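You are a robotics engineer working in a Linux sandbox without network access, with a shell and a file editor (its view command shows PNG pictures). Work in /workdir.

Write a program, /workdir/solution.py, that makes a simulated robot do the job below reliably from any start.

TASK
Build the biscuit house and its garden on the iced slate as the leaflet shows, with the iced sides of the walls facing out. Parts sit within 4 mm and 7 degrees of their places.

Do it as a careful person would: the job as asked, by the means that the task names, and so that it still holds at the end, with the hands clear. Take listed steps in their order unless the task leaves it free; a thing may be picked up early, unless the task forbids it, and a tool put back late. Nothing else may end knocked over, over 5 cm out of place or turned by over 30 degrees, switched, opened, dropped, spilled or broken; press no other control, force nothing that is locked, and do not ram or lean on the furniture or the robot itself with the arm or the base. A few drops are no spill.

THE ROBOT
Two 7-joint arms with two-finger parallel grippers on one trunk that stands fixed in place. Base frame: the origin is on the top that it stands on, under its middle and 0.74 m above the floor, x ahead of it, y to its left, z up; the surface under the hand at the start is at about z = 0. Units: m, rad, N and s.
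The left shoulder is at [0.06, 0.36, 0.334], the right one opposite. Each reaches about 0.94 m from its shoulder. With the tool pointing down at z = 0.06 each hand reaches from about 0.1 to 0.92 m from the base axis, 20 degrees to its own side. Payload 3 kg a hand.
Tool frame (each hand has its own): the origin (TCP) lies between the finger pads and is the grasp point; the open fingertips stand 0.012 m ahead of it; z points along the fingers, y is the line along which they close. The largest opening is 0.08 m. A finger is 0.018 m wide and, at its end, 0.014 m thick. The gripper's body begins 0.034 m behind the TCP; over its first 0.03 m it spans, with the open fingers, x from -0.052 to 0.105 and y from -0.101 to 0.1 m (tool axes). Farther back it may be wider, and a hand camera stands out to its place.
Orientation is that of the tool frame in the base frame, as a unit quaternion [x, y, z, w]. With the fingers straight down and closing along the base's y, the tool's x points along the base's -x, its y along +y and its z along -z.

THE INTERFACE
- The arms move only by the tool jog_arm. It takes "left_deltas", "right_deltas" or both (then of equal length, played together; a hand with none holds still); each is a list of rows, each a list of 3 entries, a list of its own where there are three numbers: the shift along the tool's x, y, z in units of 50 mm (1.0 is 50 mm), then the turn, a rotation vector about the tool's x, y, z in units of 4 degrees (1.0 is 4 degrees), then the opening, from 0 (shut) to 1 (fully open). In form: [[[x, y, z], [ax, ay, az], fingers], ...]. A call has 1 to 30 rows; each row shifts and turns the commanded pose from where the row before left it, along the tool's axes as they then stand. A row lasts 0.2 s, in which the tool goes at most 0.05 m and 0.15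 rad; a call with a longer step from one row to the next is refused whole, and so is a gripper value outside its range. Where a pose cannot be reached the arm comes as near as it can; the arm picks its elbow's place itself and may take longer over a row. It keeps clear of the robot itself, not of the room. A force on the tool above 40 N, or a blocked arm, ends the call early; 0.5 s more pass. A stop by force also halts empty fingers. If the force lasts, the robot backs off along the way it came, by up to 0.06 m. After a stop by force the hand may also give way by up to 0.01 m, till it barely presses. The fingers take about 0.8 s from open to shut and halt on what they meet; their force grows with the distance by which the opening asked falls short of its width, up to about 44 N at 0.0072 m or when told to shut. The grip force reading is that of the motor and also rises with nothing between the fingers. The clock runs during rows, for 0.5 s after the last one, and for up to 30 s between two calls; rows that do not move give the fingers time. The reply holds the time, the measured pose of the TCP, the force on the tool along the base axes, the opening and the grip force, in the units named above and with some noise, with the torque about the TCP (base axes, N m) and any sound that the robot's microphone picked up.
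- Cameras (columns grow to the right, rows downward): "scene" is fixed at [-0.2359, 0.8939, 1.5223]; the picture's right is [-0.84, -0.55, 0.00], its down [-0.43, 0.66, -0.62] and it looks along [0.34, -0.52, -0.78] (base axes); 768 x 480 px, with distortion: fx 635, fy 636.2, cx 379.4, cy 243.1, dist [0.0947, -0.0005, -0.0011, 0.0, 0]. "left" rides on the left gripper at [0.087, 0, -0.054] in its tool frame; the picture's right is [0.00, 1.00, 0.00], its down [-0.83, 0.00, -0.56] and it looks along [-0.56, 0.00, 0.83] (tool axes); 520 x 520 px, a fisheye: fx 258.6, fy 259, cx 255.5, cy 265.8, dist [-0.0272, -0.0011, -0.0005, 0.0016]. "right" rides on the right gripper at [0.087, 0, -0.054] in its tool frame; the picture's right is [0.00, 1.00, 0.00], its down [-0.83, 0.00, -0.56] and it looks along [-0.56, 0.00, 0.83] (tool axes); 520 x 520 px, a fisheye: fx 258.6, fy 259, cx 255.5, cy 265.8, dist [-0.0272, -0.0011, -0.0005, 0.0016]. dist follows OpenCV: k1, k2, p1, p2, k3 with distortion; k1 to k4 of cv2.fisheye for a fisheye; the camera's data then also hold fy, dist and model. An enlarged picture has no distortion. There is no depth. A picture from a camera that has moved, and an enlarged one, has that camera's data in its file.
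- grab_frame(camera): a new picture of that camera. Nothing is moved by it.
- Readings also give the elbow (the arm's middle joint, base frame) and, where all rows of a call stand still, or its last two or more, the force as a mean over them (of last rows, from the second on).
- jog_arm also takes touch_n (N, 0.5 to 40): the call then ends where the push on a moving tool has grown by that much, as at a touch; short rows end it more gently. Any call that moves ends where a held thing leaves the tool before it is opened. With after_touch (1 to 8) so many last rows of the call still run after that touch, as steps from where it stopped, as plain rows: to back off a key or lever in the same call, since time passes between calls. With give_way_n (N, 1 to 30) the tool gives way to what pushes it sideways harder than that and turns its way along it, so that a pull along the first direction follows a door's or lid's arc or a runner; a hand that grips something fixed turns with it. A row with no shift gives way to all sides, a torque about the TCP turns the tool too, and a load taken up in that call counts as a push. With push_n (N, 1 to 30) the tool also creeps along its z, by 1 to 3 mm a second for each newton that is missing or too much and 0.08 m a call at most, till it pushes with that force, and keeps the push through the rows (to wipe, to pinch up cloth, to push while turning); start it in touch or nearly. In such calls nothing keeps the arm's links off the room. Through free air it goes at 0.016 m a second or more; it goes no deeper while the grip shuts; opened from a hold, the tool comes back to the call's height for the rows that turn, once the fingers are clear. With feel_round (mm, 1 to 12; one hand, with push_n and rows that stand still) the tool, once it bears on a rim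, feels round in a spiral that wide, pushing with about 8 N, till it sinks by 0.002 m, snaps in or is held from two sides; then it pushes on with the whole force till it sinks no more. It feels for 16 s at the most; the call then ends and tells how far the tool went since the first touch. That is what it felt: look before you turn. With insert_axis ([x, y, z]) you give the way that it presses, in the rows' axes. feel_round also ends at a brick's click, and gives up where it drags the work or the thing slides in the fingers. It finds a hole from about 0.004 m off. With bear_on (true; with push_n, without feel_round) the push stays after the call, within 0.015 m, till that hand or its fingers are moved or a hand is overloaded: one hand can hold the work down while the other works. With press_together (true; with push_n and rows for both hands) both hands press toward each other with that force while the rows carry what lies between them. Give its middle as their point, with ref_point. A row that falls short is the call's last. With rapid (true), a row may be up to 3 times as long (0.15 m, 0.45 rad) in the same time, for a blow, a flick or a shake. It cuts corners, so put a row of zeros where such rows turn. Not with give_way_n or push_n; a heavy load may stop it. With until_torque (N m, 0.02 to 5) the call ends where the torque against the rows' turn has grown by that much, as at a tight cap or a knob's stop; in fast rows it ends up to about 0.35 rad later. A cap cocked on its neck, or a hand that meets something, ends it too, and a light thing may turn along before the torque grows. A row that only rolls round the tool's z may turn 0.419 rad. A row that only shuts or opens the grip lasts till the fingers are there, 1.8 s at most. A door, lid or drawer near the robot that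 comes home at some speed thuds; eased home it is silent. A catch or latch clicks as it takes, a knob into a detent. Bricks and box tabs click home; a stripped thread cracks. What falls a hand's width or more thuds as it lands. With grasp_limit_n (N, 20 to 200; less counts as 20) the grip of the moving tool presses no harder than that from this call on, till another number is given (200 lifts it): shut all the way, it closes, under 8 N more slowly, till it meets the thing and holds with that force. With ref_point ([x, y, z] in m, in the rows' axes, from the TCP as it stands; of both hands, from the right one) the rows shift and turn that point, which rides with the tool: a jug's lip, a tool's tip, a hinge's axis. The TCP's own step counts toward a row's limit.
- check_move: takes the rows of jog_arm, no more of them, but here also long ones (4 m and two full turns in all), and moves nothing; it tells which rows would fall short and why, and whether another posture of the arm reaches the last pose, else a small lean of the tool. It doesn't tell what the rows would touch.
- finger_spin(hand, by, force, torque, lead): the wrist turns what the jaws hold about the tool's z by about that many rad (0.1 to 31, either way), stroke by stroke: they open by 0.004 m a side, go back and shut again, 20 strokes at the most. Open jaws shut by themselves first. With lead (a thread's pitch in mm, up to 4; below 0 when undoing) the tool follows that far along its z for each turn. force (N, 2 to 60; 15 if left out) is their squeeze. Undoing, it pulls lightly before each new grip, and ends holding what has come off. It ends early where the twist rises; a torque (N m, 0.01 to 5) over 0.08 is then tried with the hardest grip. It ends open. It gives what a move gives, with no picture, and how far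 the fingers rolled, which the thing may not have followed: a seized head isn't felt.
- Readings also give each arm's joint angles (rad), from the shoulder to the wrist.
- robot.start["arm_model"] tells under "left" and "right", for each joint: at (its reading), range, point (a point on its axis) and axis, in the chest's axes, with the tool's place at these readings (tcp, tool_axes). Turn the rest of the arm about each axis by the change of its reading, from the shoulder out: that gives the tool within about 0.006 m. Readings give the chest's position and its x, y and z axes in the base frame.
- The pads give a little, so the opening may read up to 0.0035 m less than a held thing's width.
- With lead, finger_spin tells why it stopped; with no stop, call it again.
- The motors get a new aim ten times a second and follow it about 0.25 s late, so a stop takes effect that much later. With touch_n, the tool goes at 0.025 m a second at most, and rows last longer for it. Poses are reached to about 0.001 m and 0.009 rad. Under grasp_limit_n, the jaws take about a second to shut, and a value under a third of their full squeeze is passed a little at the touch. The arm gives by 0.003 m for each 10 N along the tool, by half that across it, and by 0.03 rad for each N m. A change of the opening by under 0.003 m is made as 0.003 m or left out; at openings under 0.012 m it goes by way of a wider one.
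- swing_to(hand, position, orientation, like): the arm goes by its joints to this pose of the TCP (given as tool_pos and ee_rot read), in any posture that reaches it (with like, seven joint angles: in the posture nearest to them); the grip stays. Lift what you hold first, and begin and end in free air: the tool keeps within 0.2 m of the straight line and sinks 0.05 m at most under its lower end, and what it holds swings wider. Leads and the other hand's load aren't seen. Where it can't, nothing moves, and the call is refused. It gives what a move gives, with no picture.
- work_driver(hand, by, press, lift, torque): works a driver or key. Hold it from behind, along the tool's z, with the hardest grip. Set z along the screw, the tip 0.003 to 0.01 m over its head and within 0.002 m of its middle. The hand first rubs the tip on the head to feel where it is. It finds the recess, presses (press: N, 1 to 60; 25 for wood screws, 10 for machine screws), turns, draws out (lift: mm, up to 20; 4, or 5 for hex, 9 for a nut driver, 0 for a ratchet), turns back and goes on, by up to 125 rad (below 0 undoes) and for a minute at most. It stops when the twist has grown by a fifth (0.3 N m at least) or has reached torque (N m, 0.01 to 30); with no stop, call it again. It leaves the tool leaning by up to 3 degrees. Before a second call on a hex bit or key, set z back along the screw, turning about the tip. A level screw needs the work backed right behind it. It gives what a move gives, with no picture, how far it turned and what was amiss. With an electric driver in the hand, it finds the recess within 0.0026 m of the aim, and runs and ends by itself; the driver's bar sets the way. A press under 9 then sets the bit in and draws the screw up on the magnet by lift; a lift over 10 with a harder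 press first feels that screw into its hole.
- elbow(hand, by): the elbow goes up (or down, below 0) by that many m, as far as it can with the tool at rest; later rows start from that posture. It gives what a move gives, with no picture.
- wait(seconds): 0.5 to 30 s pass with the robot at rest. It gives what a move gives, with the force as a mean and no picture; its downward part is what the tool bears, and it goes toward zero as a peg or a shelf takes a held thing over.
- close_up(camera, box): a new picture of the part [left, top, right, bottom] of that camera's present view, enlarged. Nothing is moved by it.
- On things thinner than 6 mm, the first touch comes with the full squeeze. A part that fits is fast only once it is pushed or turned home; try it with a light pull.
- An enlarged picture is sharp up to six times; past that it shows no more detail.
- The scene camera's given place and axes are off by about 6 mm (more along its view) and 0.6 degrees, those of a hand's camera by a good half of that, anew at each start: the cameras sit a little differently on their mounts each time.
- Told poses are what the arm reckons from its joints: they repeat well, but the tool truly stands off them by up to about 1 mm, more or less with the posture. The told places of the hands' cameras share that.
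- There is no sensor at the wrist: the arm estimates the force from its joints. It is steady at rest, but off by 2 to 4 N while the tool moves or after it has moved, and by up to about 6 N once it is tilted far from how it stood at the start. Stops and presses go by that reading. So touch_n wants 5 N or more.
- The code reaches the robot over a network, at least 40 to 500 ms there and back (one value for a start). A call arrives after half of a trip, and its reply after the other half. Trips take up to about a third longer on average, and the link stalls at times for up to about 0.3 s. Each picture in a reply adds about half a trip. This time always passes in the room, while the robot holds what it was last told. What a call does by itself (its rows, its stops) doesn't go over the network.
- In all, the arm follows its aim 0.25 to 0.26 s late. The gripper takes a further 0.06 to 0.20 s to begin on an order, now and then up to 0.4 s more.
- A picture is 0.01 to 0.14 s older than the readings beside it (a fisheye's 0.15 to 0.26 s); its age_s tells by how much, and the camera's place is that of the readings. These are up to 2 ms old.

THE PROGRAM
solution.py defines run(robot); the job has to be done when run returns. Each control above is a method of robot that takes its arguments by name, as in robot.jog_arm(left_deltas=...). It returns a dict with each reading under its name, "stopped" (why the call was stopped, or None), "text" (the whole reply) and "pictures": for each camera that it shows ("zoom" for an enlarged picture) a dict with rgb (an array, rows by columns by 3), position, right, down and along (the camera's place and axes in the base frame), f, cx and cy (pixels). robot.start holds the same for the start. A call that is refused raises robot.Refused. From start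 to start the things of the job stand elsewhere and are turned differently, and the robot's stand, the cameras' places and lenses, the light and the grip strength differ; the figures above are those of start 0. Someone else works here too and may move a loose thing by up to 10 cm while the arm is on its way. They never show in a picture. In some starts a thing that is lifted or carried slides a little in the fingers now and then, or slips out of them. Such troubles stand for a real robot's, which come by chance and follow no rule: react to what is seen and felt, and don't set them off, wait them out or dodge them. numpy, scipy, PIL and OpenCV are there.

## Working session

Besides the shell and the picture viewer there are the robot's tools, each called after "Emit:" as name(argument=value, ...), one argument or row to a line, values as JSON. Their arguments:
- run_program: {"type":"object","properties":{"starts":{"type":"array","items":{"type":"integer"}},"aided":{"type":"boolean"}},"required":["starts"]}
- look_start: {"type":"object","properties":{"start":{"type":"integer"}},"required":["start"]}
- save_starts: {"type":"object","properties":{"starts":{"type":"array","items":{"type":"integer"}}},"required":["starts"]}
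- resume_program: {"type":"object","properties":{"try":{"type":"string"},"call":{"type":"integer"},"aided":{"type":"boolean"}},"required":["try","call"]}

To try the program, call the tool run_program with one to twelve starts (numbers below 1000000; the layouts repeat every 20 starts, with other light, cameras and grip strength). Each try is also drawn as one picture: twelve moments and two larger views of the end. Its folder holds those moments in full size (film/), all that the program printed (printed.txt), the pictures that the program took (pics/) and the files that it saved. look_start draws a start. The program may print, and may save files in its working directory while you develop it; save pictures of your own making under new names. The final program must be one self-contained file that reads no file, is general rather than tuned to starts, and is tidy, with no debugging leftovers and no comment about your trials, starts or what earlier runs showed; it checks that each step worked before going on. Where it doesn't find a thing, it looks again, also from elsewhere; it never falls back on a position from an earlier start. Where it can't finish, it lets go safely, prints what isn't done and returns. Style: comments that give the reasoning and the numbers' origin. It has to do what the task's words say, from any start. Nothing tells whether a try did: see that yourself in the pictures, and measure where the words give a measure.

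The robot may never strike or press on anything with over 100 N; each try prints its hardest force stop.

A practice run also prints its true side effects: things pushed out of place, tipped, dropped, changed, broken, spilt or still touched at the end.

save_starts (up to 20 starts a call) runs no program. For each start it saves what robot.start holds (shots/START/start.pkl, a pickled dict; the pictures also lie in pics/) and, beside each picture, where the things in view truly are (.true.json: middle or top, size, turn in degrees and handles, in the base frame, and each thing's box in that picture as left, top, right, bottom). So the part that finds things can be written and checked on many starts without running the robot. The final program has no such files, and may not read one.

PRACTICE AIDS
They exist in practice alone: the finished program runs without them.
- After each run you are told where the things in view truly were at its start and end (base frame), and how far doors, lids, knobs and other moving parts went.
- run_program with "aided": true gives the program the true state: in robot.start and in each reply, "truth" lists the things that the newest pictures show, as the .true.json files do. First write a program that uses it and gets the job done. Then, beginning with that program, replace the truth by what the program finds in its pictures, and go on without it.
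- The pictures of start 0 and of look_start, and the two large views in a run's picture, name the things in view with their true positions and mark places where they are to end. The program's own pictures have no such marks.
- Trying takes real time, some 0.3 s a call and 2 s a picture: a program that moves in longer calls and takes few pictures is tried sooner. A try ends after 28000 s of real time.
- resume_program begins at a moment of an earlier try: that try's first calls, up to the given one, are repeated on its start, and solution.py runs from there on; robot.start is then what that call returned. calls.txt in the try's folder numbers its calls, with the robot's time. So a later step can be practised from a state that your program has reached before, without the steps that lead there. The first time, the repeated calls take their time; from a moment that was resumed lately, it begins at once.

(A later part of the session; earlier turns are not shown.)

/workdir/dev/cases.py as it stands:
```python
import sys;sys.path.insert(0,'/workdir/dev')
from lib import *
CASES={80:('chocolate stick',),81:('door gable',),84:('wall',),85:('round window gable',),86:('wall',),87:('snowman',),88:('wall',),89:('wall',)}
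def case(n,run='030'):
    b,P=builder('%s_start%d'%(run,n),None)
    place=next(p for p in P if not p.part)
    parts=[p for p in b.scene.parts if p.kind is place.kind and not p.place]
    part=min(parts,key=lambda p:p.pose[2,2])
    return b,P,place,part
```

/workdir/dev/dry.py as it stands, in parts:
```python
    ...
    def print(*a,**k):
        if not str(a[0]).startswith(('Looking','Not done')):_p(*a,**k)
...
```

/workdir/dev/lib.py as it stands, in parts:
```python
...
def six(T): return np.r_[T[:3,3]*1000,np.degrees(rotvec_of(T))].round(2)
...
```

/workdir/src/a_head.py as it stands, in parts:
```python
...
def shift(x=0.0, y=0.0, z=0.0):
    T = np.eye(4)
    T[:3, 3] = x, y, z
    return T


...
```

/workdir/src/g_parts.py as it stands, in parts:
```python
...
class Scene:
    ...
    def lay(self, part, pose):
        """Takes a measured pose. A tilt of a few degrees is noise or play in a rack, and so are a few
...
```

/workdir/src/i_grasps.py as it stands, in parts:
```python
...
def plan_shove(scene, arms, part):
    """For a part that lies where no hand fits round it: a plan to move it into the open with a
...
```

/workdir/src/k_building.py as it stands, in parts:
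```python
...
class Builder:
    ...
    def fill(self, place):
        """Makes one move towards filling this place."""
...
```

```bash
cd /workdir && cat src/i_grasps.py
```

```text
# ---------------------------------------------------------------- choosing a grasp

APPROACH = 0.06         # the hand looks at a part from so far above its grasp
FINGER_ROOMS = (0.005, 0.0), (0.003, 1.0)   # between an open pad and the part on the way to it, and its cost
RELEASE_ROOM = 0.004    # the same, after letting go
# A hand that takes a part from the other comes from so far away, so wide open, and no nearer to it than this.
STAND_OFF, TAKING_GAP, HAND_ROOM = 0.08, 0.03, 0.018


def backed_off(tool, distance):
    """The tool lifted as steeply as it can be without moving along the line on which it closes."""
    return shift(*distance * unit(Z - tool[2, 1] * tool[:3, 1])) @ tool


def fingertip_depth(tool):
    """How far the lowest corner of a fingertip lies under the middle of the pads."""
    return -(PAD_END - PAD_MIDDLE) * tool[2, 2] + 0.009 * abs(tool[2, 0])


def slant_cost(tool):
    return 0.75 * math.acos(np.clip(-tool[2, 2], -1, 1)) ** 2 + 0.5 * tool[2, 1] ** 2


def grasps(part, grips):
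    """The tool's poses in the part's frame, each with the width there and a cost for its slant."""
    kind, lies = part.kind, part.pose[2, 2] < 0.7
    floor = apply(part.pose, kind.mesh.points)[:, 2].min()
    for frame, width, cost in grips:
        for lean in np.radians(np.arange(-110, 120, 10)) if lies else kind.leans:
            pads = part.pose @ frame @ tool_down(0, lean)
            if not lies:    # a slanting fingertip reaches lower by its corner, so the grasp moves up
                pads = backed_off(pads, fingertip_depth(tool_down(0, lean)) - (PAD_END - PAD_MIDDLE))
            if pads[2, 2] < -0.5 and abs(pads[2, 1]) < 0.6:
                # The fingertips stay 2 mm off the floor. Beside a step they reach only 3 mm past the grip.
                least, most = max(0, floor + 0.002 - pads[2, 3] + fingertip_depth(pads)), fingertip_depth(pads) - 0.003
                for extra, rise in enumerate([least, most] if lies and most > least else [least]):
                    yield (inv(part.pose) @ backed_off(pads, rise) @ shift(z=-PAD_MIDDLE), width,
                           cost + extra + slant_cost(pads))


def rim_grasps(part):
    """The same for a wall or gable that has fallen: by its faces at any edge, or from over a face by
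    two edges. There the tool may be tilted, and reaches 3 to 10 mm down the edges."""
    kind, frames, leans = part.kind, [], np.radians([0, -7, 7, -15, 15, -30, 30, -45, 45])
    corners = kind.mesh.faces[1] * [1, 0, 1]
    for a, b in zip(corners, np.roll(corners, -1, 0)):
        for share, lean in itertools.product((0.25, 0.5, 0.75) if norm(b - a) > 0.03 else (), leans[[0, 3, 4, 5, 6]]):
            edge = shift(*a + share * (b - a)) @ turn(math.atan2(b[2] - a[2], a[0] - b[0]) * Y)
            frames.append((edge @ shift(z=-0.005), lean, 0.006, abs(share - 0.5)))
    # A gable is a wedge between its foot and its slope. The pads hold it at half that angle, with
    # their inner edges alone, which an outward lean raises.
    wedge, offsets = (0.0, (0.036, 0.022, 0.008)) if kind is WALL else (ROOF_PITCH / 2, (0.032, 0.022))
    for offset, end in itertools.product(offsets, (1, -1)):
        line = turn(end * wedge * Y) @ shift(end * offset)
        x, _, z = apply(inv(line), kind.mesh.points).T
        low, high = np.percentile(z[np.abs(x) < 0.009], [0, 100])
        for tilt, lean, depth in itertools.product(leans[:5], leans, (0.010, 0.007, 0.0045, 0.003)):
            height = 0.003 + PAD_END - PAD_MIDDLE - depth - (high - low) / 2 * abs(tilt)
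            frame = line @ shift(z=(low + high) / 2) @ turn((tilt - math.copysign(pi / 2, part.pose[2, 1])) * X)
            bite = depth - bool(wedge) * 0.018 * max(0.0, math.sin(end * lean))
            if 0.0029 < bite < 0.008:
                frames.append((frame @ shift(z=height), lean, high - low, 4 * abs(tilt) + 4 * shortfall(bite, 0.007)))
    for (frame, lean, width, cost), heading in itertools.product(frames, around(2)):
        slant = turn(lean * Y) @ tool_down(heading)
        grasp = frame @ raised(slant, fingertip_depth(slant) - (PAD_END - PAD_MIDDLE)) @ shift(z=-PAD_MIDDLE)
        if (part.pose @ grasp)[2, 2] < -0.6:
            yield grasp, width, cost + slant_cost(part.pose @ grasp) + abs(lean)


def any_grasps(part):
    return rim_grasps(part) if part.kind in PANELS and not part.is_upright else grasps(part, part.kind.grips)


def lying_flat(part):
    """The part's pose after its flat side, if it is a fallen panel, has been turned level."""
    normal = part.pose[:3, 1] * np.sign(part.pose[2, 1])
    tilt = unit(np.cross(normal, Z)) * math.acos(min(1.0, normal[2])) * (part.kind in PANELS)
    return turned(part.kind, part.pose, tilt @ part.pose[:3, :3])


def crowding(tools, gap, solids, own=Solids()):
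    """What it costs to have the hand at these poses among the solids; infinite if it would touch.
    `own` is the part that lies between the fingers."""
    solids, cost = solids.near(tools[-1][:3, 3], 0.22), 0.0
    for skin, things, least, wanted in ((finger_skin(round(gap, 3)), solids, 0.001, 0.005),
                                        (BODY_SKIN, solids + own, 0.003, 0.015)):
        gaps = np.inf
        for tool in tools[::-1]:
            gaps = np.minimum(gaps, things.distances(apply(tool, skin)).min(1) - least)
            if gaps.min() < 0:
                return np.inf
        cost += shortfall(gaps, wanted).sum()
    return cost


def column(scene, arm, tools, solids):
    """The cost and the postures for going down through these poses from above. It costs more where
    this arm has failed before, and on the other arm's side of the bench, since that one has to make way."""
    cost = max(0.0, -arm.side * tools[-1][1, 3] - 0.1) + sum(
        3 for failed, end in scene.dead_ends for tool in tools
        if failed is arm and is_within(apart(tool, end), (0.015, radians(18))))
    for extra, height in enumerate((TRAVEL_HEIGHT, LOW_TRAVEL_HEIGHT)):
        top = raised(tools[0], max(0.03, height - tools[0][2, 3]))
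        chain = posture_chain(arm, [top] + tools, solids, arm.other.bodies(PARKING[-1]))
        if chain:
            return cost + chain[0] + 0.5 * extra, chain[1]
    return np.inf, None


class Plan:
    """Which arm takes a part how, and its postures, from the top down, at both ends of the move."""

    def __init__(self, arm, grasp, width, opening, taking, putting=None, sequel=None):
        self.arm, self.grasp, self.width, self.opening = arm, grasp, width, opening
        self.taking, self.putting, self.cost = taking, putting, None
        self.sequel = sequel        # the other arm's plan, if the part is handed over


def cheapest(choices):
    """The best plan, or None. A choice is a cost with either a plan or further choices, whose costs
    add to it. The cheapest one is always followed up first, so most are never worked out."""
    heap, order = [(0.0, 0, choices)], itertools.count(1)
    while heap:
        cost, _, choice = heapq.heappop(heap)
        if isinstance(choice, Plan):
            choice.cost = cost
            return choice
        for extra, further in choice:
            if np.isfinite(extra):
                heapq.heappush(heap, (cost + extra, next(order), further))
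    return None


def doubt(failures, arm, grasp):
    """An arm's grasp that has failed before is chosen less readily."""
    return sum(a is arm and is_within(apart(g, grasp), (0.006, radians(15))) for a, g in failures)


def holds(options):
    """Each grasp with each opening that the fingers may have on their way to it."""
    return ((cost + extra, (grasp, width, min(width + 2 * room, MAX_GAP)))
            for grasp, width, cost in options for room, extra in FINGER_ROOMS)


def plan_move(scene, arms, part, way, failures=(), options=None, held=None):
    """The best plan to take the part and bring it along this way (in the base frame), or None.
    If it is `held` already (grasp and width), only the putting down is planned. With `options` for
    the grasp, the move doesn't turn the part."""
    strays = union(other.solids for other in scene.parts if other is not part and not other.place)
    if any(strays.distance(apply(pose, part.kind.skin)).min() < 0 for pose in way):
        return None
    solids, fixed, known = scene.solids(without=part) + scene.columns, scene.solids() + MAST, {}

    def once(function, *arguments, key):
        """Turning a round part at its place leads to the same poses again and again."""
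        key = function, key[0], (key[1].round(4) + 0).tobytes()
        if key not in known:
            known[key] = function(*arguments)
        return known[key]

    def room_to_take(grasp, width, opening):
        taking = [backed_off(part.pose @ grasp, distance) for distance in (APPROACH, 0.025, 0)]
        yield crowding(taking[1:], opening, solids, part.solids), room_to_put(grasp, width, opening, taking[::2])

    def room_to_put(grasp, width, opening=None, taking=None):
        for angle in [0.0] if options else part.kind.turns:
            putting = [pose @ turn(angle * Z) @ grasp for pose in way]
            cost = slant_cost(putting[-1]) + once(crowding, [backed_off(putting[-1], 0.025)] + putting[1:],
                                                  width + 2 * RELEASE_ROOM, solids, key=(None, putting[-1]))
            for arm in arms:
                yield (cost + doubt(failures, arm, grasp),
                       postures(arm, grasp, width, opening, taking, [putting[0], putting[-1]]))

    def postures(arm, grasp, width, opening, taking, putting):
        cost, first = once(column, scene, arm, taking, fixed, key=(arm, taking[-1])) if taking else (0.0, None)
        if np.isfinite(cost):
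            extra, second = once(column, scene, arm, putting, fixed, key=(arm, putting[-1]))
            yield cost + extra, Plan(arm, grasp, width, opening, first, second)

    return cheapest(room_to_put(*held) if held else
                    ((cost, room_to_take(*hold)) for cost, hold in holds(options or grasps(part, part.kind.grips))))


def plan_handover(scene, arms, part, way, failures):
    """For a fallen wall or gable: the plan by which one hand picks it up (unless it has done so) and
    offers it to the other, whose sequel brings it along this way. Or None."""
    kind, solids, fixed = part.kind, scene.solids(without=part) + scene.columns, scene.solids() + MAST
    sequels = [plan for grasp, width, _ in grasps(Part(kind, np.eye(4)), kind.grips) for arm in arms
               if not arm.load and (plan := plan_move(scene, [arm], part, way, held=(grasp, width)))]
    skins = np.array([apply(plan.grasp, np.r_[BODY_SKIN[::3], finger_skin(TAKING_GAP, 0.01)]) for plan in sequels])

    def room_to_take(grasp, width, opening):
        taking = [backed_off(part.pose @ grasp, distance) for distance in (APPROACH, 0.025, 0)]
        yield crowding(taking[1:], opening, solids, part.solids), partners((grasp, width, opening), taking[::2])

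    def partners(hold, taking=None):
        gaps = (HAND_BODY + fingers(hold[2])).at(hold[0]).distance(skins).min(1) - HAND_ROOM
        costs = np.where(gaps > 0, 2 * shortfall(gaps, 0.02) + [plan.cost / 2 for plan in sequels], np.inf)
        for i in np.argsort(costs)[:4]:
            yield costs[i] + doubt(failures, sequels[i].arm.other, hold[0]), postures(hold, taking, sequels[i])

    def postures(hold, taking, sequel):
        giver = sequel.arm.other
        cost, first = column(scene, giver, taking, fixed) if taking else (0.0, None)
        # The hands meet like a V, each with its wrist towards its own side.
        a, b, vee = hold[0][:3, 2], sequel.grasp[:3, 2], shift(*kind.middle)
        vee[:3, :3] = np.c_[unit(b - a), unit(np.cross(b, a)), -unit(a + b)]
        for x, y, yaw in itertools.product((0.36, 0.44), (0, -0.15, 0.15), np.radians([0, -30, 30, -60, 60])):
            pose = planar(x, y, TRAVEL_HEIGHT, giver.side * pi / 2 + yaw) @ inv(vee)
            yield (cost + abs(y) + abs(yaw)) / 2, meeting(Plan(giver, *hold, first), sequel, pose)

    def meeting(plan, sequel, pose):
        giver, taker, away = plan.arm, sequel.arm, shift(z=-STAND_OFF)
        offering = posture_chain(giver, [pose @ plan.grasp, pose @ plan.grasp @ away], fixed, taker.bodies(PARKING[-1]))
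        taking = offering and posture_chain(taker, [pose @ sequel.grasp @ away, pose @ sequel.grasp], fixed,
                                            giver.bodies(offering[1][0]).beyond((pose @ plan.grasp)[:3, 3], 0.13))
        if taking and min(clearance(giver, offering[1], fixed).min(), clearance(taker, taking[1], fixed).min()) > 0.03:
            plan.putting = offering[1]
            plan.sequel = Plan(taker, sequel.grasp, sequel.width, TAKING_GAP, taking[1], sequel.putting)
            yield (offering[0] + taking[0]) / 4, plan

    if not sequels:
        return None
    for arm in arms:
        if arm.load:
            return cheapest(partners((arm.grasp, arm.gap, arm.gap + 2 * RELEASE_ROOM)))
    # Only a hand whose palm is off the biscuit's middle leaves room for the other.
    return cheapest((cost, room_to_take(*hold)) for cost, hold in holds(rim_grasps(part))
                    if abs(apply(hold[0], -0.06 * Z)[0]) > 0.04 or hold[0][2, 2] > 0.5)


def plan_shove(scene, arms, part):
    """For a part that lies where no hand fits round it: a plan to move it into the open with a
    fingertip, and the shift. The fingertip pushes from behind, as deep as the plan's width says, or
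    (width 0) draws a flat part by its top. The hand slants so that the rest of it stays clear."""
    others, fixed, radius = scene.solids(without=part), scene.solids() + MAST, part.kind.radius
    solids, points = (others + scene.columns).near(part.middle, 0.35), apply(part.pose, part.kind.mesh.points)
    low, tall = solids.above(points[:, 2].min() + 0.002), (others + MAST).above(0.06)
    normal = part.pose[:3, 2] if part.kind in STARS else part.pose[:3, 1] * (part.kind in (*PANELS, FENCE))
    flat = Part(part.kind, lying_flat(part))
    options = [(grasp, width) for grasp, width, cost in any_grasps(flat) if cost < 1.8]
    if not options:
        return None, None
    hands = np.array([apply(flat.pose @ grasp, np.r_[COARSE_BODY_SKIN, finger_skin(round(width + 0.006, 3), 0.05)])
                      for grasp, width in options[::len(options) // 60 + 1]])
    slants = []     # each with its lowest corner at the origin; a square fingertip pushes straightest
    for heading, lean, tilt in itertools.product(around(24), (0, 15, 30, 40, 50), range(-40, 50, 10)):
        slant, gap = tool_down(heading, radians(lean)) @ turn(radians(tilt) * X), MAX_GAP * bool(tilt)
        corners = apply(slant, finger_skin(gap))
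        lowest = corners[corners[:, 2].argmin()]
        slants.append((shift(*-lowest) @ slant, gap, corners - lowest, slant_cost(slant) + abs(math.sin(2 * heading)) / 3))

    def openness(step):
        """Beyond 0.2 from the arms' columns, 0.11 from other tall things and 0.03 from low ones, a hand is
        free. It counts most if some grasps would fit."""
        over = part.middle + step + 0.06 * Z
        return (min(0.2, scene.columns.distance(over)) + min(0.11, tall.distance(over))
                + min(0.03, low.distance(points + step).min())
                + 0.2 * np.sqrt(np.mean(low.distance(hands + step).min(1) > 0.003)))

    def gain(step):
        gaps = np.array([low.distances(points + share * step).min(1) for share in np.linspace(0, 1, 12)])
        end = part.middle + step
        if (gaps < np.minimum(gaps[0], 0.002) - 0.001).any() or end[1] + 2 * radius > scene.left_edge:
            return 0.0
        return openness(step) - at_first - 0.3 * norm(step) - 0.04 * (scene.floor(end) < scene.floor(part.middle))

    def spots(step):
        forward = unit(step)
        along, aside = ((points - part.middle) @ axis for axis in (forward, np.cross(Z, forward)))
        for side in (0, 1, -1):
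            # Pressed ahead of its middle, a part trails behind the fingertip instead of swerving.
            for ahead in (0.4, 0.6) if abs(normal[2]) > 0.95 else ():
                offset = apply(turn(0.8 * side * Z), ahead * min(along.max(), aside.max()) * forward)
                top = ((points - part.middle) @ normal).max() - offset @ normal / normal[2]
                yield ahead + abs(side) / 2, touches(step, part.middle + offset + top * Z, 0)
            if (strip := np.abs(aside - 0.3 * side * radius) < 0.005).any():
                rear = points[strip & (along < along[strip].min() + 0.004)]
                for depth in (0.012, 0.006, 0.004):
                    spot = np.r_[rear[:, :2].mean(0), rear[:, 2].max()] - 0.007 * forward
                    yield 10 * norm(step) + abs(side) + shortfall(depth, 0.012), touches(step, spot, depth)

    def touches(step, spot, depth):
        frame = planar(*spot, math.atan2(step[1], step[0]))
        for slant, gap, corners, cost in slants if solids.distance(spot - depth * Z) > 0.001 else ():
            tip = corners[corners[:, 2] < depth + 0.0005]
            x, y, _ = tip[tip[:, 0] > tip[:, 0].max() - 0.001].mean(0) if depth else tip.mean(0)
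            yield cost, room(frame @ shift(-x, -y, -depth) @ slant, step, depth, gap)

    def room(tool, step, depth, gap):
        tools = [raised(tool, APPROACH)] + [shift(*share * step) @ tool for share in np.linspace(0, 1, 8)]
        if solids.distance(apply(tool, COARSE_BODY_SKIN)).min() > 0.003 \
                and part.solids.distance(apply(tool, finger_skin(gap))).min() > (0.002 if depth else -0.002):
            yield crowding(tools, gap, solids), postures(tools[:2] + tools[-1:], depth, gap)

    def postures(tools, depth, gap):
        for arm in arms:
            cost, chain = column(scene, arm, tools, fixed)
            yield cost, Plan(arm, inv(part.pose) @ tools[1], depth, gap, chain)

    at_first = openness(np.zeros(3))
    ways = [step for length in (0.03, 0.06, 0.10, 0.15)
            for step in sorted((length * level(heading) for heading in around(24)), key=gain)[-3:]]
    for step in sorted(ways, key=gain, reverse=True):
        if gain(step) > 0.005 and (plan := cheapest(spots(step))):
            return plan, step
    return None, None
```

```bash
cd /workdir && export OMP_NUM_THREADS=1 && cat > /tmp/e.py <<'E'
import sys;sys.path.insert(0,'/workdir/dev')
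import lib
from cases import *
lib.note=lambda *w:print('  ',*w,flush=True)
lib.show=lambda T:str(six(T).round(0))
for n in map(int,sys.argv[1:]):
    b,P,place,part=case(n);t=time.time()
    print(n,place.kind.name,six(part.pose).round(0))
    def grip(plan,p):
        b._p=p;b._plan=plan;return True
    def set_down(post,tool): b.scene.lay(b._p,tool@inv(b._plan.grasp))
    def shove(p):
        plan,step=plan_shove(b.scene,b.arms,p)
        print('   SHOVE',step)
        if plan:p.pose=shift(*step)@p.pose
        return bool(plan)
    done=[]
    b.grip=grip;b.lift=lambda a:0;b.set_down=set_down;b.shove=shove
    b.hand_over=lambda plan,place:plan;b.deliver=lambda plan,place:done.append(1)
    for i in range(6):
        try:b.fill(place)
        except Trouble as e:print('   T',e);break
        print('   t',round(time.time()-t),flush=True)
        if done:break
E
(timeout 550 python /tmp/e.py 84 88 > /tmp/e1.txt 2>&1 &) ; timeout 550 python /tmp/e.py 89 87 > /tmp/e2.txt 2>&1; sleep 5; cat /tmp/e1.txt /tmp/e2.txt
```

```text
84 wall [ 365.   22.   43.  -35. -102. -114.]
   SHOVE None
   STAGE snowman left 1.82 [0.27 0.26 0.01] [   3.    0.   41.   -0. -130.    0.]
   t 17
   SHOVE None
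   STAGE snowman right 1.42 [0.27 0.26 0.01] [   0.   -1.   40. -151.   87.   13.]
   t 37
89 wall [394. 175.  17. -81.  64. -85.]
   SHOVE None
   STAGE large star right 2.41 [ 0.45 -0.42  0.  ] [   1.   -0.   16. -177.    0.   31.]
   t 13
   SHOVE None
   T no grasp suits the wall
87 snowman [ 435. -109.   18. -129.  -27. -100.]
   SHOVE [-0.029   0.0078  0.    ]
   t 6
   SHOVE None
   T no grasp suits the snowman
```

```bash
cd /workdir && cat src/g_parts.py
```

```text
# ---------------------------------------------------------------- measuring a part

def outline(kind, pose, view):
    """Points, tangents and outward directions of the part's outline in this view, in its own frame."""
    mesh = kind.mesh
    sight = apply(inv(pose), view.position) - mesh.points
    rim = ((mesh.normals_a * sight).sum(1) > 0) != ((mesh.normals_b * sight).sum(1) > 0)
    return mesh.points[rim], mesh.tangents[rim], (mesh.normals_a + mesh.normals_b)[rim]


def silhouette(kind, pose, view):
    mask = np.zeros(view.rgb.shape[:2], np.uint8)
    corners = view.project(apply(pose, np.concatenate(kind.mesh.faces)))
    corners = np.int32(16 * np.clip(corners, -2000, 2000))
    for face in np.split(corners, np.cumsum([len(f) for f in kind.mesh.faces])[:-1]):
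        cv2.fillPoly(mask, [face], 1, shift=4)
    return mask


def match_part(kind, pose, view, reach, solids):
    """Looks for the part's outline within `reach` (m): steps in colour that have its colour inside.
    On a roof it also looks for the piping: bright lines about 2 mm wide."""
    points, tangents, outward = outline(kind, pose, view)
    rim, R, size = len(points), pose[:3, :3].T, view.pixel_size(apply(pose, kind.middle))
    reach = max(1.5, reach / size)
    layers = [np.float32(view.rgb), view.likeness(kind.colours)]
    if kind is ROOF and unit(view.position - pose[:3, 3]) @ pose[:3, 2] > 0.2:
        points, tangents = np.r_[points, ROOF_PIPING[0]], np.r_[tangents, ROOF_PIPING[1]]
        outward = np.r_[outward, np.cross(ROOF_PIPING[1], Z)]
        fine, broad = (cv2.GaussianBlur(layers[0][..., 2], (0, 0), max(0.5, 0.0005 / size) * k) for k in (1, 3))
        layers.append(fine - broad)
    pixels, normals, offsets, values = profiles(view, np.dstack(layers), apply(pose, points), tangents @ R,
                                                outward @ R, reach)
    own = cv2.blur(values[..., 3], (3, 1))
    inside, outside = np.roll(own, 5, 1), np.roll(own, -5, 1)
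    strength = norm(slope(values[..., :3]), axis=2) * inside * (1 - 0.8 * outside) / 2
    strength[rim:] = values[rim:, :, -1] / 3
    seen = view.sees(apply(pose, points), solids)
    seen[:rim] &= sample(silhouette(kind, pose, view), pixels + 2 * normals)[:rim] == 0
    return Matches(view, pose, points[seen], pixels[seen], normals[seen], offsets, strength[seen], reach)


def refine(kind, pose, views, spreads, solids, frame=None):
    """Fits the part's outline in all views; gives its pose and how well they agree with it.
    `spreads` are the shifts and turns to be expected in `frame` (by default at the part's middle)."""
    frame = pose @ shift(*kind.middle) if frame is None else frame
    in_frame, spreads = inv(frame) @ pose, np.array(spreads)
    six = best_guess([match_part(kind, pose, view, 0.007, solids) for view in views],
                     lambda six: [frame @ nudge(six) @ in_frame] * len(views), spreads)
    for reach in (0.002, 0.0013, 0.001):
        matches = [match_part(kind, frame @ nudge(six) @ in_frame, view, reach, solids) for view in views]
        six = solve(lambda six: np.concatenate([softened(m.misses(frame @ nudge(six) @ in_frame)) for m in matches]),
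                    spreads, six)
    pose = frame @ nudge(six) @ in_frame
    return pose, agreement(matches, pose)


def search(kind, poses, shifts, views, solids):
    """Tries each pose at each shift. Gives the best score and pose; a score of 1 means the part's
    colour all along the inside of its outline and nowhere outside."""
    scores, counts = np.zeros((len(poses), len(shifts))), np.zeros((len(poses), 1))
    for view in views:
        middle = apply(poses[0], kind.middle)
        size = view.pixel_size(middle)
        image = cv2.GaussianBlur(view.likeness(kind.colours), (0, 0), max(0.7, 0.001 / size))
        moves = (view.project(middle + shifts) - view.project(middle))[:, None]
        for i, pose in enumerate(poses):
            edge = outline(kind, pose, view)
            points, tangents, outward = (a[::len(a) // 50 + 1] @ pose[:3, :3].T for a in edge)
            pixels, normals = edge_normals(view, points + pose[:3, 3], tangents, outward)
            seen = view.is_open(pixels) & ~solids.hide(view.position, points + pose[:3, 3])
            pixels, across = pixels[seen] + moves, max(1.5, 0.002 / size) * normals[seen]
            scores[i] += (sample(image, pixels - across) - sample(image, pixels + across)).sum(1)
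            counts[i] += seen.sum()
    scores /= np.maximum(counts, 20)
    i, j = np.unravel_index(scores.argmax(), scores.shape)
    return scores[i, j], shift(*shifts[j]) @ poses[i]


def lattice(*axes):
    return np.stack(np.meshgrid(*axes), -1).reshape(-1, 3)


def disc(middle, radius):
    return middle + radius * np.array([X, Y, -X, -Y])


def steps(half, step):
    return np.arange(-half, half + step / 2, step)


def deviation(kind, pose, goal):
    """How far a part's middle is from where it should be, and by what angle it is turned from that."""
    length = norm(apply(pose, kind.middle) - apply(goal, kind.middle))
    if kind.is_round:
        return length, math.acos(min(1.0, pose[:3, 2] @ goal[:3, 2]))
    return length, min(apart(pose, goal @ turn(angle * Z))[1] for angle in kind.turns)


def quality(kind, pose, agreed, views, solids):
    """0.4 to 0.7 for a part where it is, under 0.3 for any other fit."""
    return agreed * search(kind, [pose], np.zeros((1, 3)), views, solids)[0]


# ---------------------------------------------------------------- finding things on the bench

LAYERS = np.arange(0, 0.13, 0.005)      # a fallen part may lie as high up as on the roof


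def evidence(views, colours, heights, known=()):
    """How well all views agree that these colours lie at this height (or at each of several) over each
    spot of the bench. A view counts by the number of its pixels there, and not where it shows a known part."""
    total, weights = np.zeros((2, np.size(heights), *BENCH.shape[:2]), np.float32)
    for view in views:
        unexplained = 1 - sum((silhouette(part.kind, part.pose, view) for part in known), np.uint8(0)).clip(0, 1)
        image = np.dstack(np.broadcast_arrays(view.likeness(colours), np.float32(unexplained)))
        sharpness = (view.lens.focal[0] / ((BENCH - view.position) ** 2).sum(2)) ** 2
        for i, height in enumerate(np.ravel(heights)):
            values, seen = from_above(view, image, height)
            weights[i] += (weight := seen * values[..., 1] * sharpness)
            total[i] += weight * np.log(0.15 + 0.85 * values[..., 0])
    return np.where(weights > 1, (np.exp(total / np.maximum(weights, 1)) - 0.15) / 0.85, 0).squeeze()


def likely_spots(kind, image, area, count):
    """The poses at which the part's footprint fits that evidence best."""
    def pattern(x, y):
        distance = kind.solids.distance(np.dstack([x, y, 0 * x + kind.slice]))
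        inside, ring = distance < 0.0005, (distance > 0.004) & (distance < 0.010)
        return inside / inside.sum() - ring / ring.sum()

    turns = [0.0] if len(kind.turns) > 2 else np.radians(np.arange(0, 180, 4))
    scores, yaws = match_pattern(image, pattern, turns, kind.radius + 0.012)
    scores[~area], spots = 0, []
    while len(spots) < count and scores.max() > 0.1:
        spots.append(best_spot(scores, yaws))
        scores[kind.solids.at(spots[-1]).distance(BENCH + kind.slice * Z) < 0.012] = 0
    return spots


def fallen_poses(kind, volume, area, heights, count):
    """The poses, however tilted, at which the evidence in all LAYERS is high inside the part and low just
    outside its edges. Many random poses are set down on the `heights` of the bench, and the best climb on."""
    mesh, chance, trials = kind.mesh, np.random.default_rng(0), 9000
    some = chance.choice(len(mesh.points), 80)
    points, outward = mesh.points[some] - kind.middle, unit(mesh.normals_a + mesh.normals_b)[some]
    probes = np.r_[(points - 0.003 * outward) * np.resize([1, 0.6], (80, 1)), points + 0.006 * outward, points]
    cell, volume = np.array([CELL, CELL, LAYERS[1]]), np.dstack(volume).copy()
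    inner = np.pad((volume * area[..., None])[1:-1, 1:-1, :-1], [(1, 1), (1, 1), (0, 1)])

    def rest_and_score(turns, middles):
        x, y, z = (np.float32(probes) @ np.float32(np.swapaxes(turns, 1, 2) / cell)
                   + np.float32((middles[:, None] - BENCH[0, 0]) / cell)).T
        spots = np.ravel_multi_index(np.int32([x + 0.5, y + 0.5]), area.shape, "clip")
        lift = (heights.take(spots[160:]) / cell[2] - z[160:]).max(0)
        middles[:, 2] += lift * cell[2]
        cells = spots * len(LAYERS) + np.int32(z + lift + 0.5).clip(0, len(LAYERS) - 1)
        return inner.take(cells[:80]).mean(0) - volume.take(cells[80:160]).mean(0)

    odds = np.float64(inner.ravel()) ** 3 + 1e-12
    middles = BENCH[0, 0] + cell * np.c_[np.unravel_index(chance.choice(odds.size, trials, p=odds / odds.sum()),
                                                         volume.shape)]
    turns = Rotation.from_quat(chance.normal(size=(trials, 4))).as_matrix()
    scores = rest_and_score(turns, middles)
    for width, kept in zip(np.geomspace(1, 0.08, 14), np.int32(np.geomspace(600, 60, 14))):
        best = np.argsort(-scores)[:kept].repeat(trials // kept)
        turns = Rotation.from_rotvec(0.3 * width * chance.normal(size=(len(best), 3))).as_matrix() @ turns[best]
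        middles = middles[best] + 0.008 * width * chance.normal(size=(len(best), 3))
        scores = rest_and_score(turns, middles)
        best = scores.reshape(kept, -1).argmax(1) + np.arange(kept) * (trials // kept)
        turns, middles, scores = turns[best], middles[best], scores[best]
    poses = []
    for i in np.argsort(-scores):
        pose = shift(*middles[i]) @ turn(rotvec_of(turns[i])) @ shift(*-kind.middle)
        if len(poses) < count and not any(is_within(deviation(kind, pose, other), (0.01, 0.3)) for other in poses):
            note("fallen", kind.name, scores[i].round(2), middles[i].round(3), pose[:3, 2].round(2))
            poses.append(pose)
    return poses


def share_of(colours, points, views):
    return np.mean([sample(view.likeness(colours), view.project(points)) * view.sees(points) for view in views])


def turned(kind, pose, rotvec):
    """The part's pose after a turn about its middle, in its own axes."""
    return pose @ shift(*kind.middle) @ turn(rotvec) @ shift(*-kind.middle)


def slightly_turned(kind, pose):
    degrees = ([0, -15, 15, 30] if kind in STARS else [0, -15, 15] if kind is TIP
               else [0] if kind.is_round else [0, -3, 3, -6, 6])
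    return [pose @ turn(radians(angle) * Z) for angle in degrees]


def stances_at(kind, spot, at_step):
    """The ways the part may rest at a spot, as lists of poses: upright first; then, for a loose
    part, lying on its side or (a star) leaning on a board's edge."""
    upright = slightly_turned(kind, raised(spot, kind.rest))
    if not kind.is_loose or kind in STARS and not at_step:
        return [upright]
    if kind.is_round:
        lying = shift(z=kind.mesh.points[:, 0].max()) @ ALONG_X @ shift(*-kind.middle)
        return [upright, [spot @ turn(yaw * Z) @ lying for yaw in around(12)]]
    leaning = [spot @ turn(a * Z) @ shift(z=0.005) @ turn(0.35 * Y) @ turn(-a * Z) for a in around(6)]
    return [upright, [pose for lean in leaning for pose in slightly_turned(kind, lean)]]


def examine(kind, stances, views, solids):
    """The best fit of this kind of part near any of these stances, as (quality, pose)."""
    middle = apply(stances[0][0], kind.slice * Z)
    views = sorted((v for v in views if v.sees(middle[None])[0]), key=lambda v: v.pixel_size(middle))[:5]
    solids = solids.near(middle, 0.15)
    shifts = lattice(steps(0.009, 0.003), steps(0.009, 0.003), [0])
    best = 0.0, stances[0][0]
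    for rank, poses in enumerate(stances if views else []):
        score, pose = search(kind, poses, shifts, views, solids + kind.rack_under(poses[0]))
        for _ in range(0 if kind.is_loose else 2):      # a long part's spot may be far off along it
            score, pose = search(kind, slightly_turned(kind, pose), shifts, views, solids + kind.rack_under(pose))
        if score > max(0.12, 0.8 * best[0]):
            lift, tilt = (0.0005, 0.02) if pose[2, 2] > 0.999 else (0.005, 0.2)
            for _ in range(1 if kind.is_loose or tilt < 0.1 else 2):
                pose, agreed = refine(kind, pose, views, [0.005, 0.005, lift, tilt, tilt, 0.1],
                                      solids + kind.rack_under(pose))
            rating = quality(kind, pose, agreed, views, solids + kind.rack_under(pose)) * (0.9 if rank else 1)
            best = max(best, (rating, pose), key=lambda fit: fit[0])
    return best


def decoration(part, views, solids):
    """The shares of icing and of red on a biscuit's front (first row) and back, and the icing's mean
    height over a wall's middle."""
    x, z = (a.ravel() for a in np.meshgrid(steps(0.033, 0.001), steps(0.018, 0.001)))
    rows = []
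    for side in (-1, 1):
        points = apply(part.pose, WALL.middle + np.c_[x, np.full(x.size, side * 0.004), z])
        totals = np.array([0, 0, 0, 100.0])
        for view in views:
            facing = unit(view.position - part.middle) @ part.pose[:3, 1] * side
            if facing > 0.15:
                seen = view.sees(points, solids)
                white, red = (sample(view.likeness(name), view.project(points)) * seen for name in ("sugar", "red"))
                weight = facing * (0.001 / view.pixel_size(part.middle)) ** 2
                totals += weight * np.array([white.sum(), red.sum(), white @ z, seen.sum()])
        rows.append(totals[:3] / [totals[3], totals[3], totals[0] + 1])
    return np.hsplit(np.array(rows), [2])


def find_boards(views):
    """The two boards that the parts come on, by their paler wood."""
    def pattern(x, y):
        inside = within(x, y, BOARD_HALF) & ~within(x, y, BOARD_HALF, -0.015)
        band = within(x, y, BOARD_HALF, 0.015) & ~within(x, y, BOARD_HALF)
        return inside / inside.sum() - band / band.sum()

    paler = evidence(views, "board", BOARD_TOP) - evidence(views, "table", BOARD_TOP)
    scores, yaws = match_pattern(paler, pattern, np.radians(np.arange(0, 180, 1.5)), 0.215)
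    return [best_spot(np.where(side * BENCH[..., 1] > 0, scores, -1), yaws) for side in (1, -1)]


def find_table_edges(views, boards):
    """The y at which the table's wood ends, going outwards from the left and from the right board."""
    xs, ys = BENCH[:, 0, 0], BENCH[0, :, 1]
    is_wood = np.median(evidence(views, "table board wafer biscuit", 0.0)[(0.15 < xs) & (xs < 0.5)], 0) > 0.25
    return [side * np.min(side * ys[~is_wood & (side * (ys - board[1, 3]) > BOARD_HALF[1] + 0.03)], initial=0.66)
            for side, board in zip((1, -1), boards)]


# ---------------------------------------------------------------- what stands where

class Part:
    def __init__(self, kind, pose):
        self.kind, self.pose = kind, pose
        self.place = None       # set once it sits at its place on the slate

    @property
    def middle(self):
        return apply(self.pose, self.kind.middle)

    @property
    def solids(self):
        return self.kind.solids.at(self.pose)

    @property
    def is_upright(self):
        return is_upright(self.pose)


def furniture(far, right):
    """The fixed things round the bench, measured from the boards' far edge and the table's right one."""
    return union([
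        box((-1, 1), (-1, -0.009), (0, 0.109)), box((-1, 1), (-1, -0.07), (0, 0.28)),     # counter, things on it
        box((0.20, 1), (-1, 0.17), (0, 2)),                                               # wall
        box((0, 1), (-1, 0), (0.54, 2)), box((0.06, 1), (-1, -0.05), (0.42, 2)),          # shelves, brackets
        box((0.05, 0.25), (0.09, 0.24), (0, 0.045)), box((0.09, 0.25), (0.24, 0.33), (0, 0.045)),     # cloth
        box((0.010, 0.25), (0.33, 0.62), (0, 0.085)),                                     # basket
        box((0, 0.1), (0.62, 1.07), (0, 0.305)).at(shift(0.035) @ turn(radians(31) * Y))  # leaflet
    ]).at(shift(far, right))


class Scene:
    """All that is known to stand on and round the bench."""

    def __init__(self, arms):
        # The arms' columns are 0.085 in radius, and the robot keeps its hands 0.025 away from them.
        self.columns = MAST + union(post(0.108, (0, 0.4)).at(shift(*arm.kinematics.shoulder[:2])) for arm in arms)
        self.slate, self.boards, self.racks, self.parts = None, [], Solids(), []
        self.first_views, self.first_solids = [], Solids()
        self.dead_ends = []     # the poses that an arm has failed to reach, each with that arm
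        self.area = self.left_edge = None       # the spots of the bench where a part may lie, and its end
        # Until the bench has been seen, the hands stay high and away from its far side and its right.
        self.room = union([box((0, 1.2), 1.2, (-0.1, 0.13)), box((0.58, 1.2), 1.2, (0, 0.27)),
                           box(1.2, (-1.2, -0.54), (0, 0.28)), box((0.65, 1.2), (-1.2, -0.30), (0, 2)),
                           box((0.45, 1.2), (-1.2, -0.50), (0.54, 2))])

    def read_bench(self, views):
        self.boards = find_boards(views)
        self.left_edge, right = find_table_edges(views, self.boards)
        self.room = furniture(max(board[0, 3] for board in self.boards) + BOARD_HALF[0], right)
        self.area = (self.room + self.columns.grown(-0.02)).distance(BENCH + 0.02 * Z) > 0
        self.area &= BENCH[..., 1] < self.left_edge
        self.room += box(1.2, 1.2, (-0.1, 0))

    def set_slate(self, pose):
        """What is built moves with the slate."""
        for part in self.parts:
            if part.place:
                part.pose = pose @ inv(self.slate) @ part.pose
        self.slate = pose

    def solids(self, without=None):
        """Everything but the part in a hand and the one given."""
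        return union([self.room, self.racks] + [box(*BOARD_HALF, (0, BOARD_TOP)).at(b) for b in self.boards]
                     + ([] if self.slate is None else [SLATE_SOLIDS.at(self.slate)]) + [self.part_solids(without)])

    def part_solids(self, without=None):
        return union(part.solids for part in self.parts if part is not without)

    def trunk(self):
        """The stick, once it stands in its socket."""
        return next((part for part in self.parts if part.place and part.kind is STICK), None)

    def floor(self, points):
        """The height of table, board or icing under a point, or under each of several."""
        tops = [(board, BOARD_HALF, BOARD_TOP) for board in self.boards] + [(self.slate, ICING_HALF, ICING_TOP)]
        return np.max([top * within(*apply(inv(pose), points).T[:2], half) for pose, half, top in tops], 0)

    def lay(self, part, pose):
        """Takes a measured pose. A tilt of a few degrees is noise or play in a rack, and so are a few
        millimetres between it and the floor. Of all poses that look the same, a part gets the most upright
        one; if it is round and lies, the one with a level y axis, to be gripped along that."""
        kind = part.kind
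        if kind is ROLL:
            pose = turned(kind, pose, -math.atan2(pose[2, 1], pose[2, 2]) * X)
        elif kind in STARS + [STICK] and pose[2, 2] < -0.1:
            pose = turned(kind, pose, pi * X)
        part.pose = pose
        if part.is_upright:
            part.pose = planar(*part.middle, yaw_of(pose)) @ shift(*-kind.middle)
        elif kind.is_round:
            part.pose = pose @ turn(math.atan2(pose[2, 1], pose[2, 0]) * Z)
        points = apply(part.pose, kind.mesh.points)
        over = (points[:, 2] - np.minimum(self.floor(points), self.floor(part.middle))).min()
        if over < 0.003 or abs(over - kind.rest) < 0.003:
            part.pose = raised(part.pose, kind.rest * (over >= 0.003) - over)

    def free_spots(self, part):
        """Level spots on the bench with the most room round them, where both hands work at ease."""
        solids, spots = self.solids(without=part) + self.columns, []
        radius = norm((apply(part.pose, part.kind.mesh.points) - part.middle)[:, :2], axis=1).max() + 0.015
        for point in lattice(np.arange(0.21, 0.47, 0.02), np.arange(-0.52, 0.53, 0.02), [0.0]):
            floors = set(self.floor(disc(point, radius)))
            point[2] = max(floors)
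            low, high = solids.above(point[2] + 0.002).distance(point + np.outer([0.004, 0.06], Z))
            if len(floors) == 1 and point[2] < ICING_TOP and low > radius and point[1] + 2 * radius < self.left_edge:
                spots.append((min(low, 0.07) + min(high, 0.15), tuple(point)))
        best = []
        for _, point in sorted(spots, reverse=True):
            if all(math.dist(point, other) > 0.07 for other in best):
                best.append(point)
        return best

    def likely_stances(self, kinds, views):
        """Where the colours seen on the bench suggest these parts, as (kind, stances)."""
        maps = {}
        for kind in dict.fromkeys(kinds):
            key = kind.colours, kind.slice + kind.rest + (BOARD_TOP / 2 if kind.is_loose else BOARD_TOP)
            if key not in maps:
                maps[key] = evidence(views, *key, [p for p in self.parts if p.kind.colours == kind.colours])
            # Any dark speck resembles the thin stick, while nothing else is as green as a star.
            count = sum(k.colours == kind.colours for k in kinds) + (15 if kind is STICK else 1 if kind in STARS else 3)
            for spot in likely_spots(kind, maps[key], self.area, count):
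                at_step = len(set(self.floor(disc(spot[:3, 3], kind.radius + 0.006)))) > 1
                yield kind, stances_at(kind, raised(spot, self.floor(spot[:3, 3])), at_step)

    def fallen_stances(self, kinds, views):
        """The same for parts that may lie in any way, even on other things."""
        heights = self.floor(BENCH).T.copy()
        skin = (self.racks + SLATE_SOLIDS.at(self.slate) + self.part_solids()).grown(-0.001).skin(0.002)
        np.maximum.at(heights.ravel(), np.ravel_multi_index(np.int32((skin - BENCH[0, 0]) / CELL + 0.5).T[:2],
                                                           heights.shape, "clip"), skin[:, 2])
        for kind in dict.fromkeys(kinds):
            for pose in fallen_poses(kind, evidence(views, kind.colours, LAYERS, self.parts), self.area, heights, 6):
                sides = [pose, turned(kind, pose, pi * Y)]
                if kind is ROOF:        # only its knob tells which side is which
                    sides = [max(sides, key=lambda side: share_of("red", apply(side, [KNOB * Z]), views))]
                yield kind, [[side] for side in sides[:2 if kind is FENCE else 1]]

    def remember(self, views):
        """Keeps what the bench was like before anything was taken: each upright part stood in its rack."""
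        self.first_views, self.first_solids = views, self.part_solids()
        self.racks = union(part.kind.rack_under(part.pose) for part in self.parts
                           if self.floor(part.middle) == BOARD_TOP)

    def is_background(self, part):
        """Whether the first views show something like this already, at a spot where no part was then."""
        views = [view for view in self.first_views if view.sees(part.middle[None])[0]]
        return (self.first_solids.distance(part.middle) > 0.01
                and search(part.kind, [part.pose], lattice(*[steps(0.002, 0.002)] * 3), views, self.first_solids)[0] > 0.3)

    def find(self, kinds, candidates, views, least):
        """Adds as many of these parts as it finds with at least this quality; a kind may come twice.
        The best fits choose first, so that no wall is taken for a piece of a gable, nor a small
        star for a large one."""
        taken = self.part_solids()
        fits = [(*examine(kind, stances, views, taken), kind) for kind, stances in candidates if kind in kinds]
        fits = [(rating / (1 + self.is_background(Part(kind, pose))), pose, kind) for rating, pose, kind in fits
                if rating > least]
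        found, missing = [], list(kinds)
        for rating, pose, kind in sorted(fits, key=lambda fit: -fit[0]):
            part = Part(kind, pose)
            is_new = kind in missing and self.part_solids(self.trunk()).distance(part.middle) > 0.003
            note("fit", kind.name, round(rating, 2), pose[:3, 3].round(4), is_new and rating > least)
            if is_new and rating > least:
                self.lay(part, pose)
                found.append(part)
                missing.remove(kind)
                self.parts.append(part)
        return found
```

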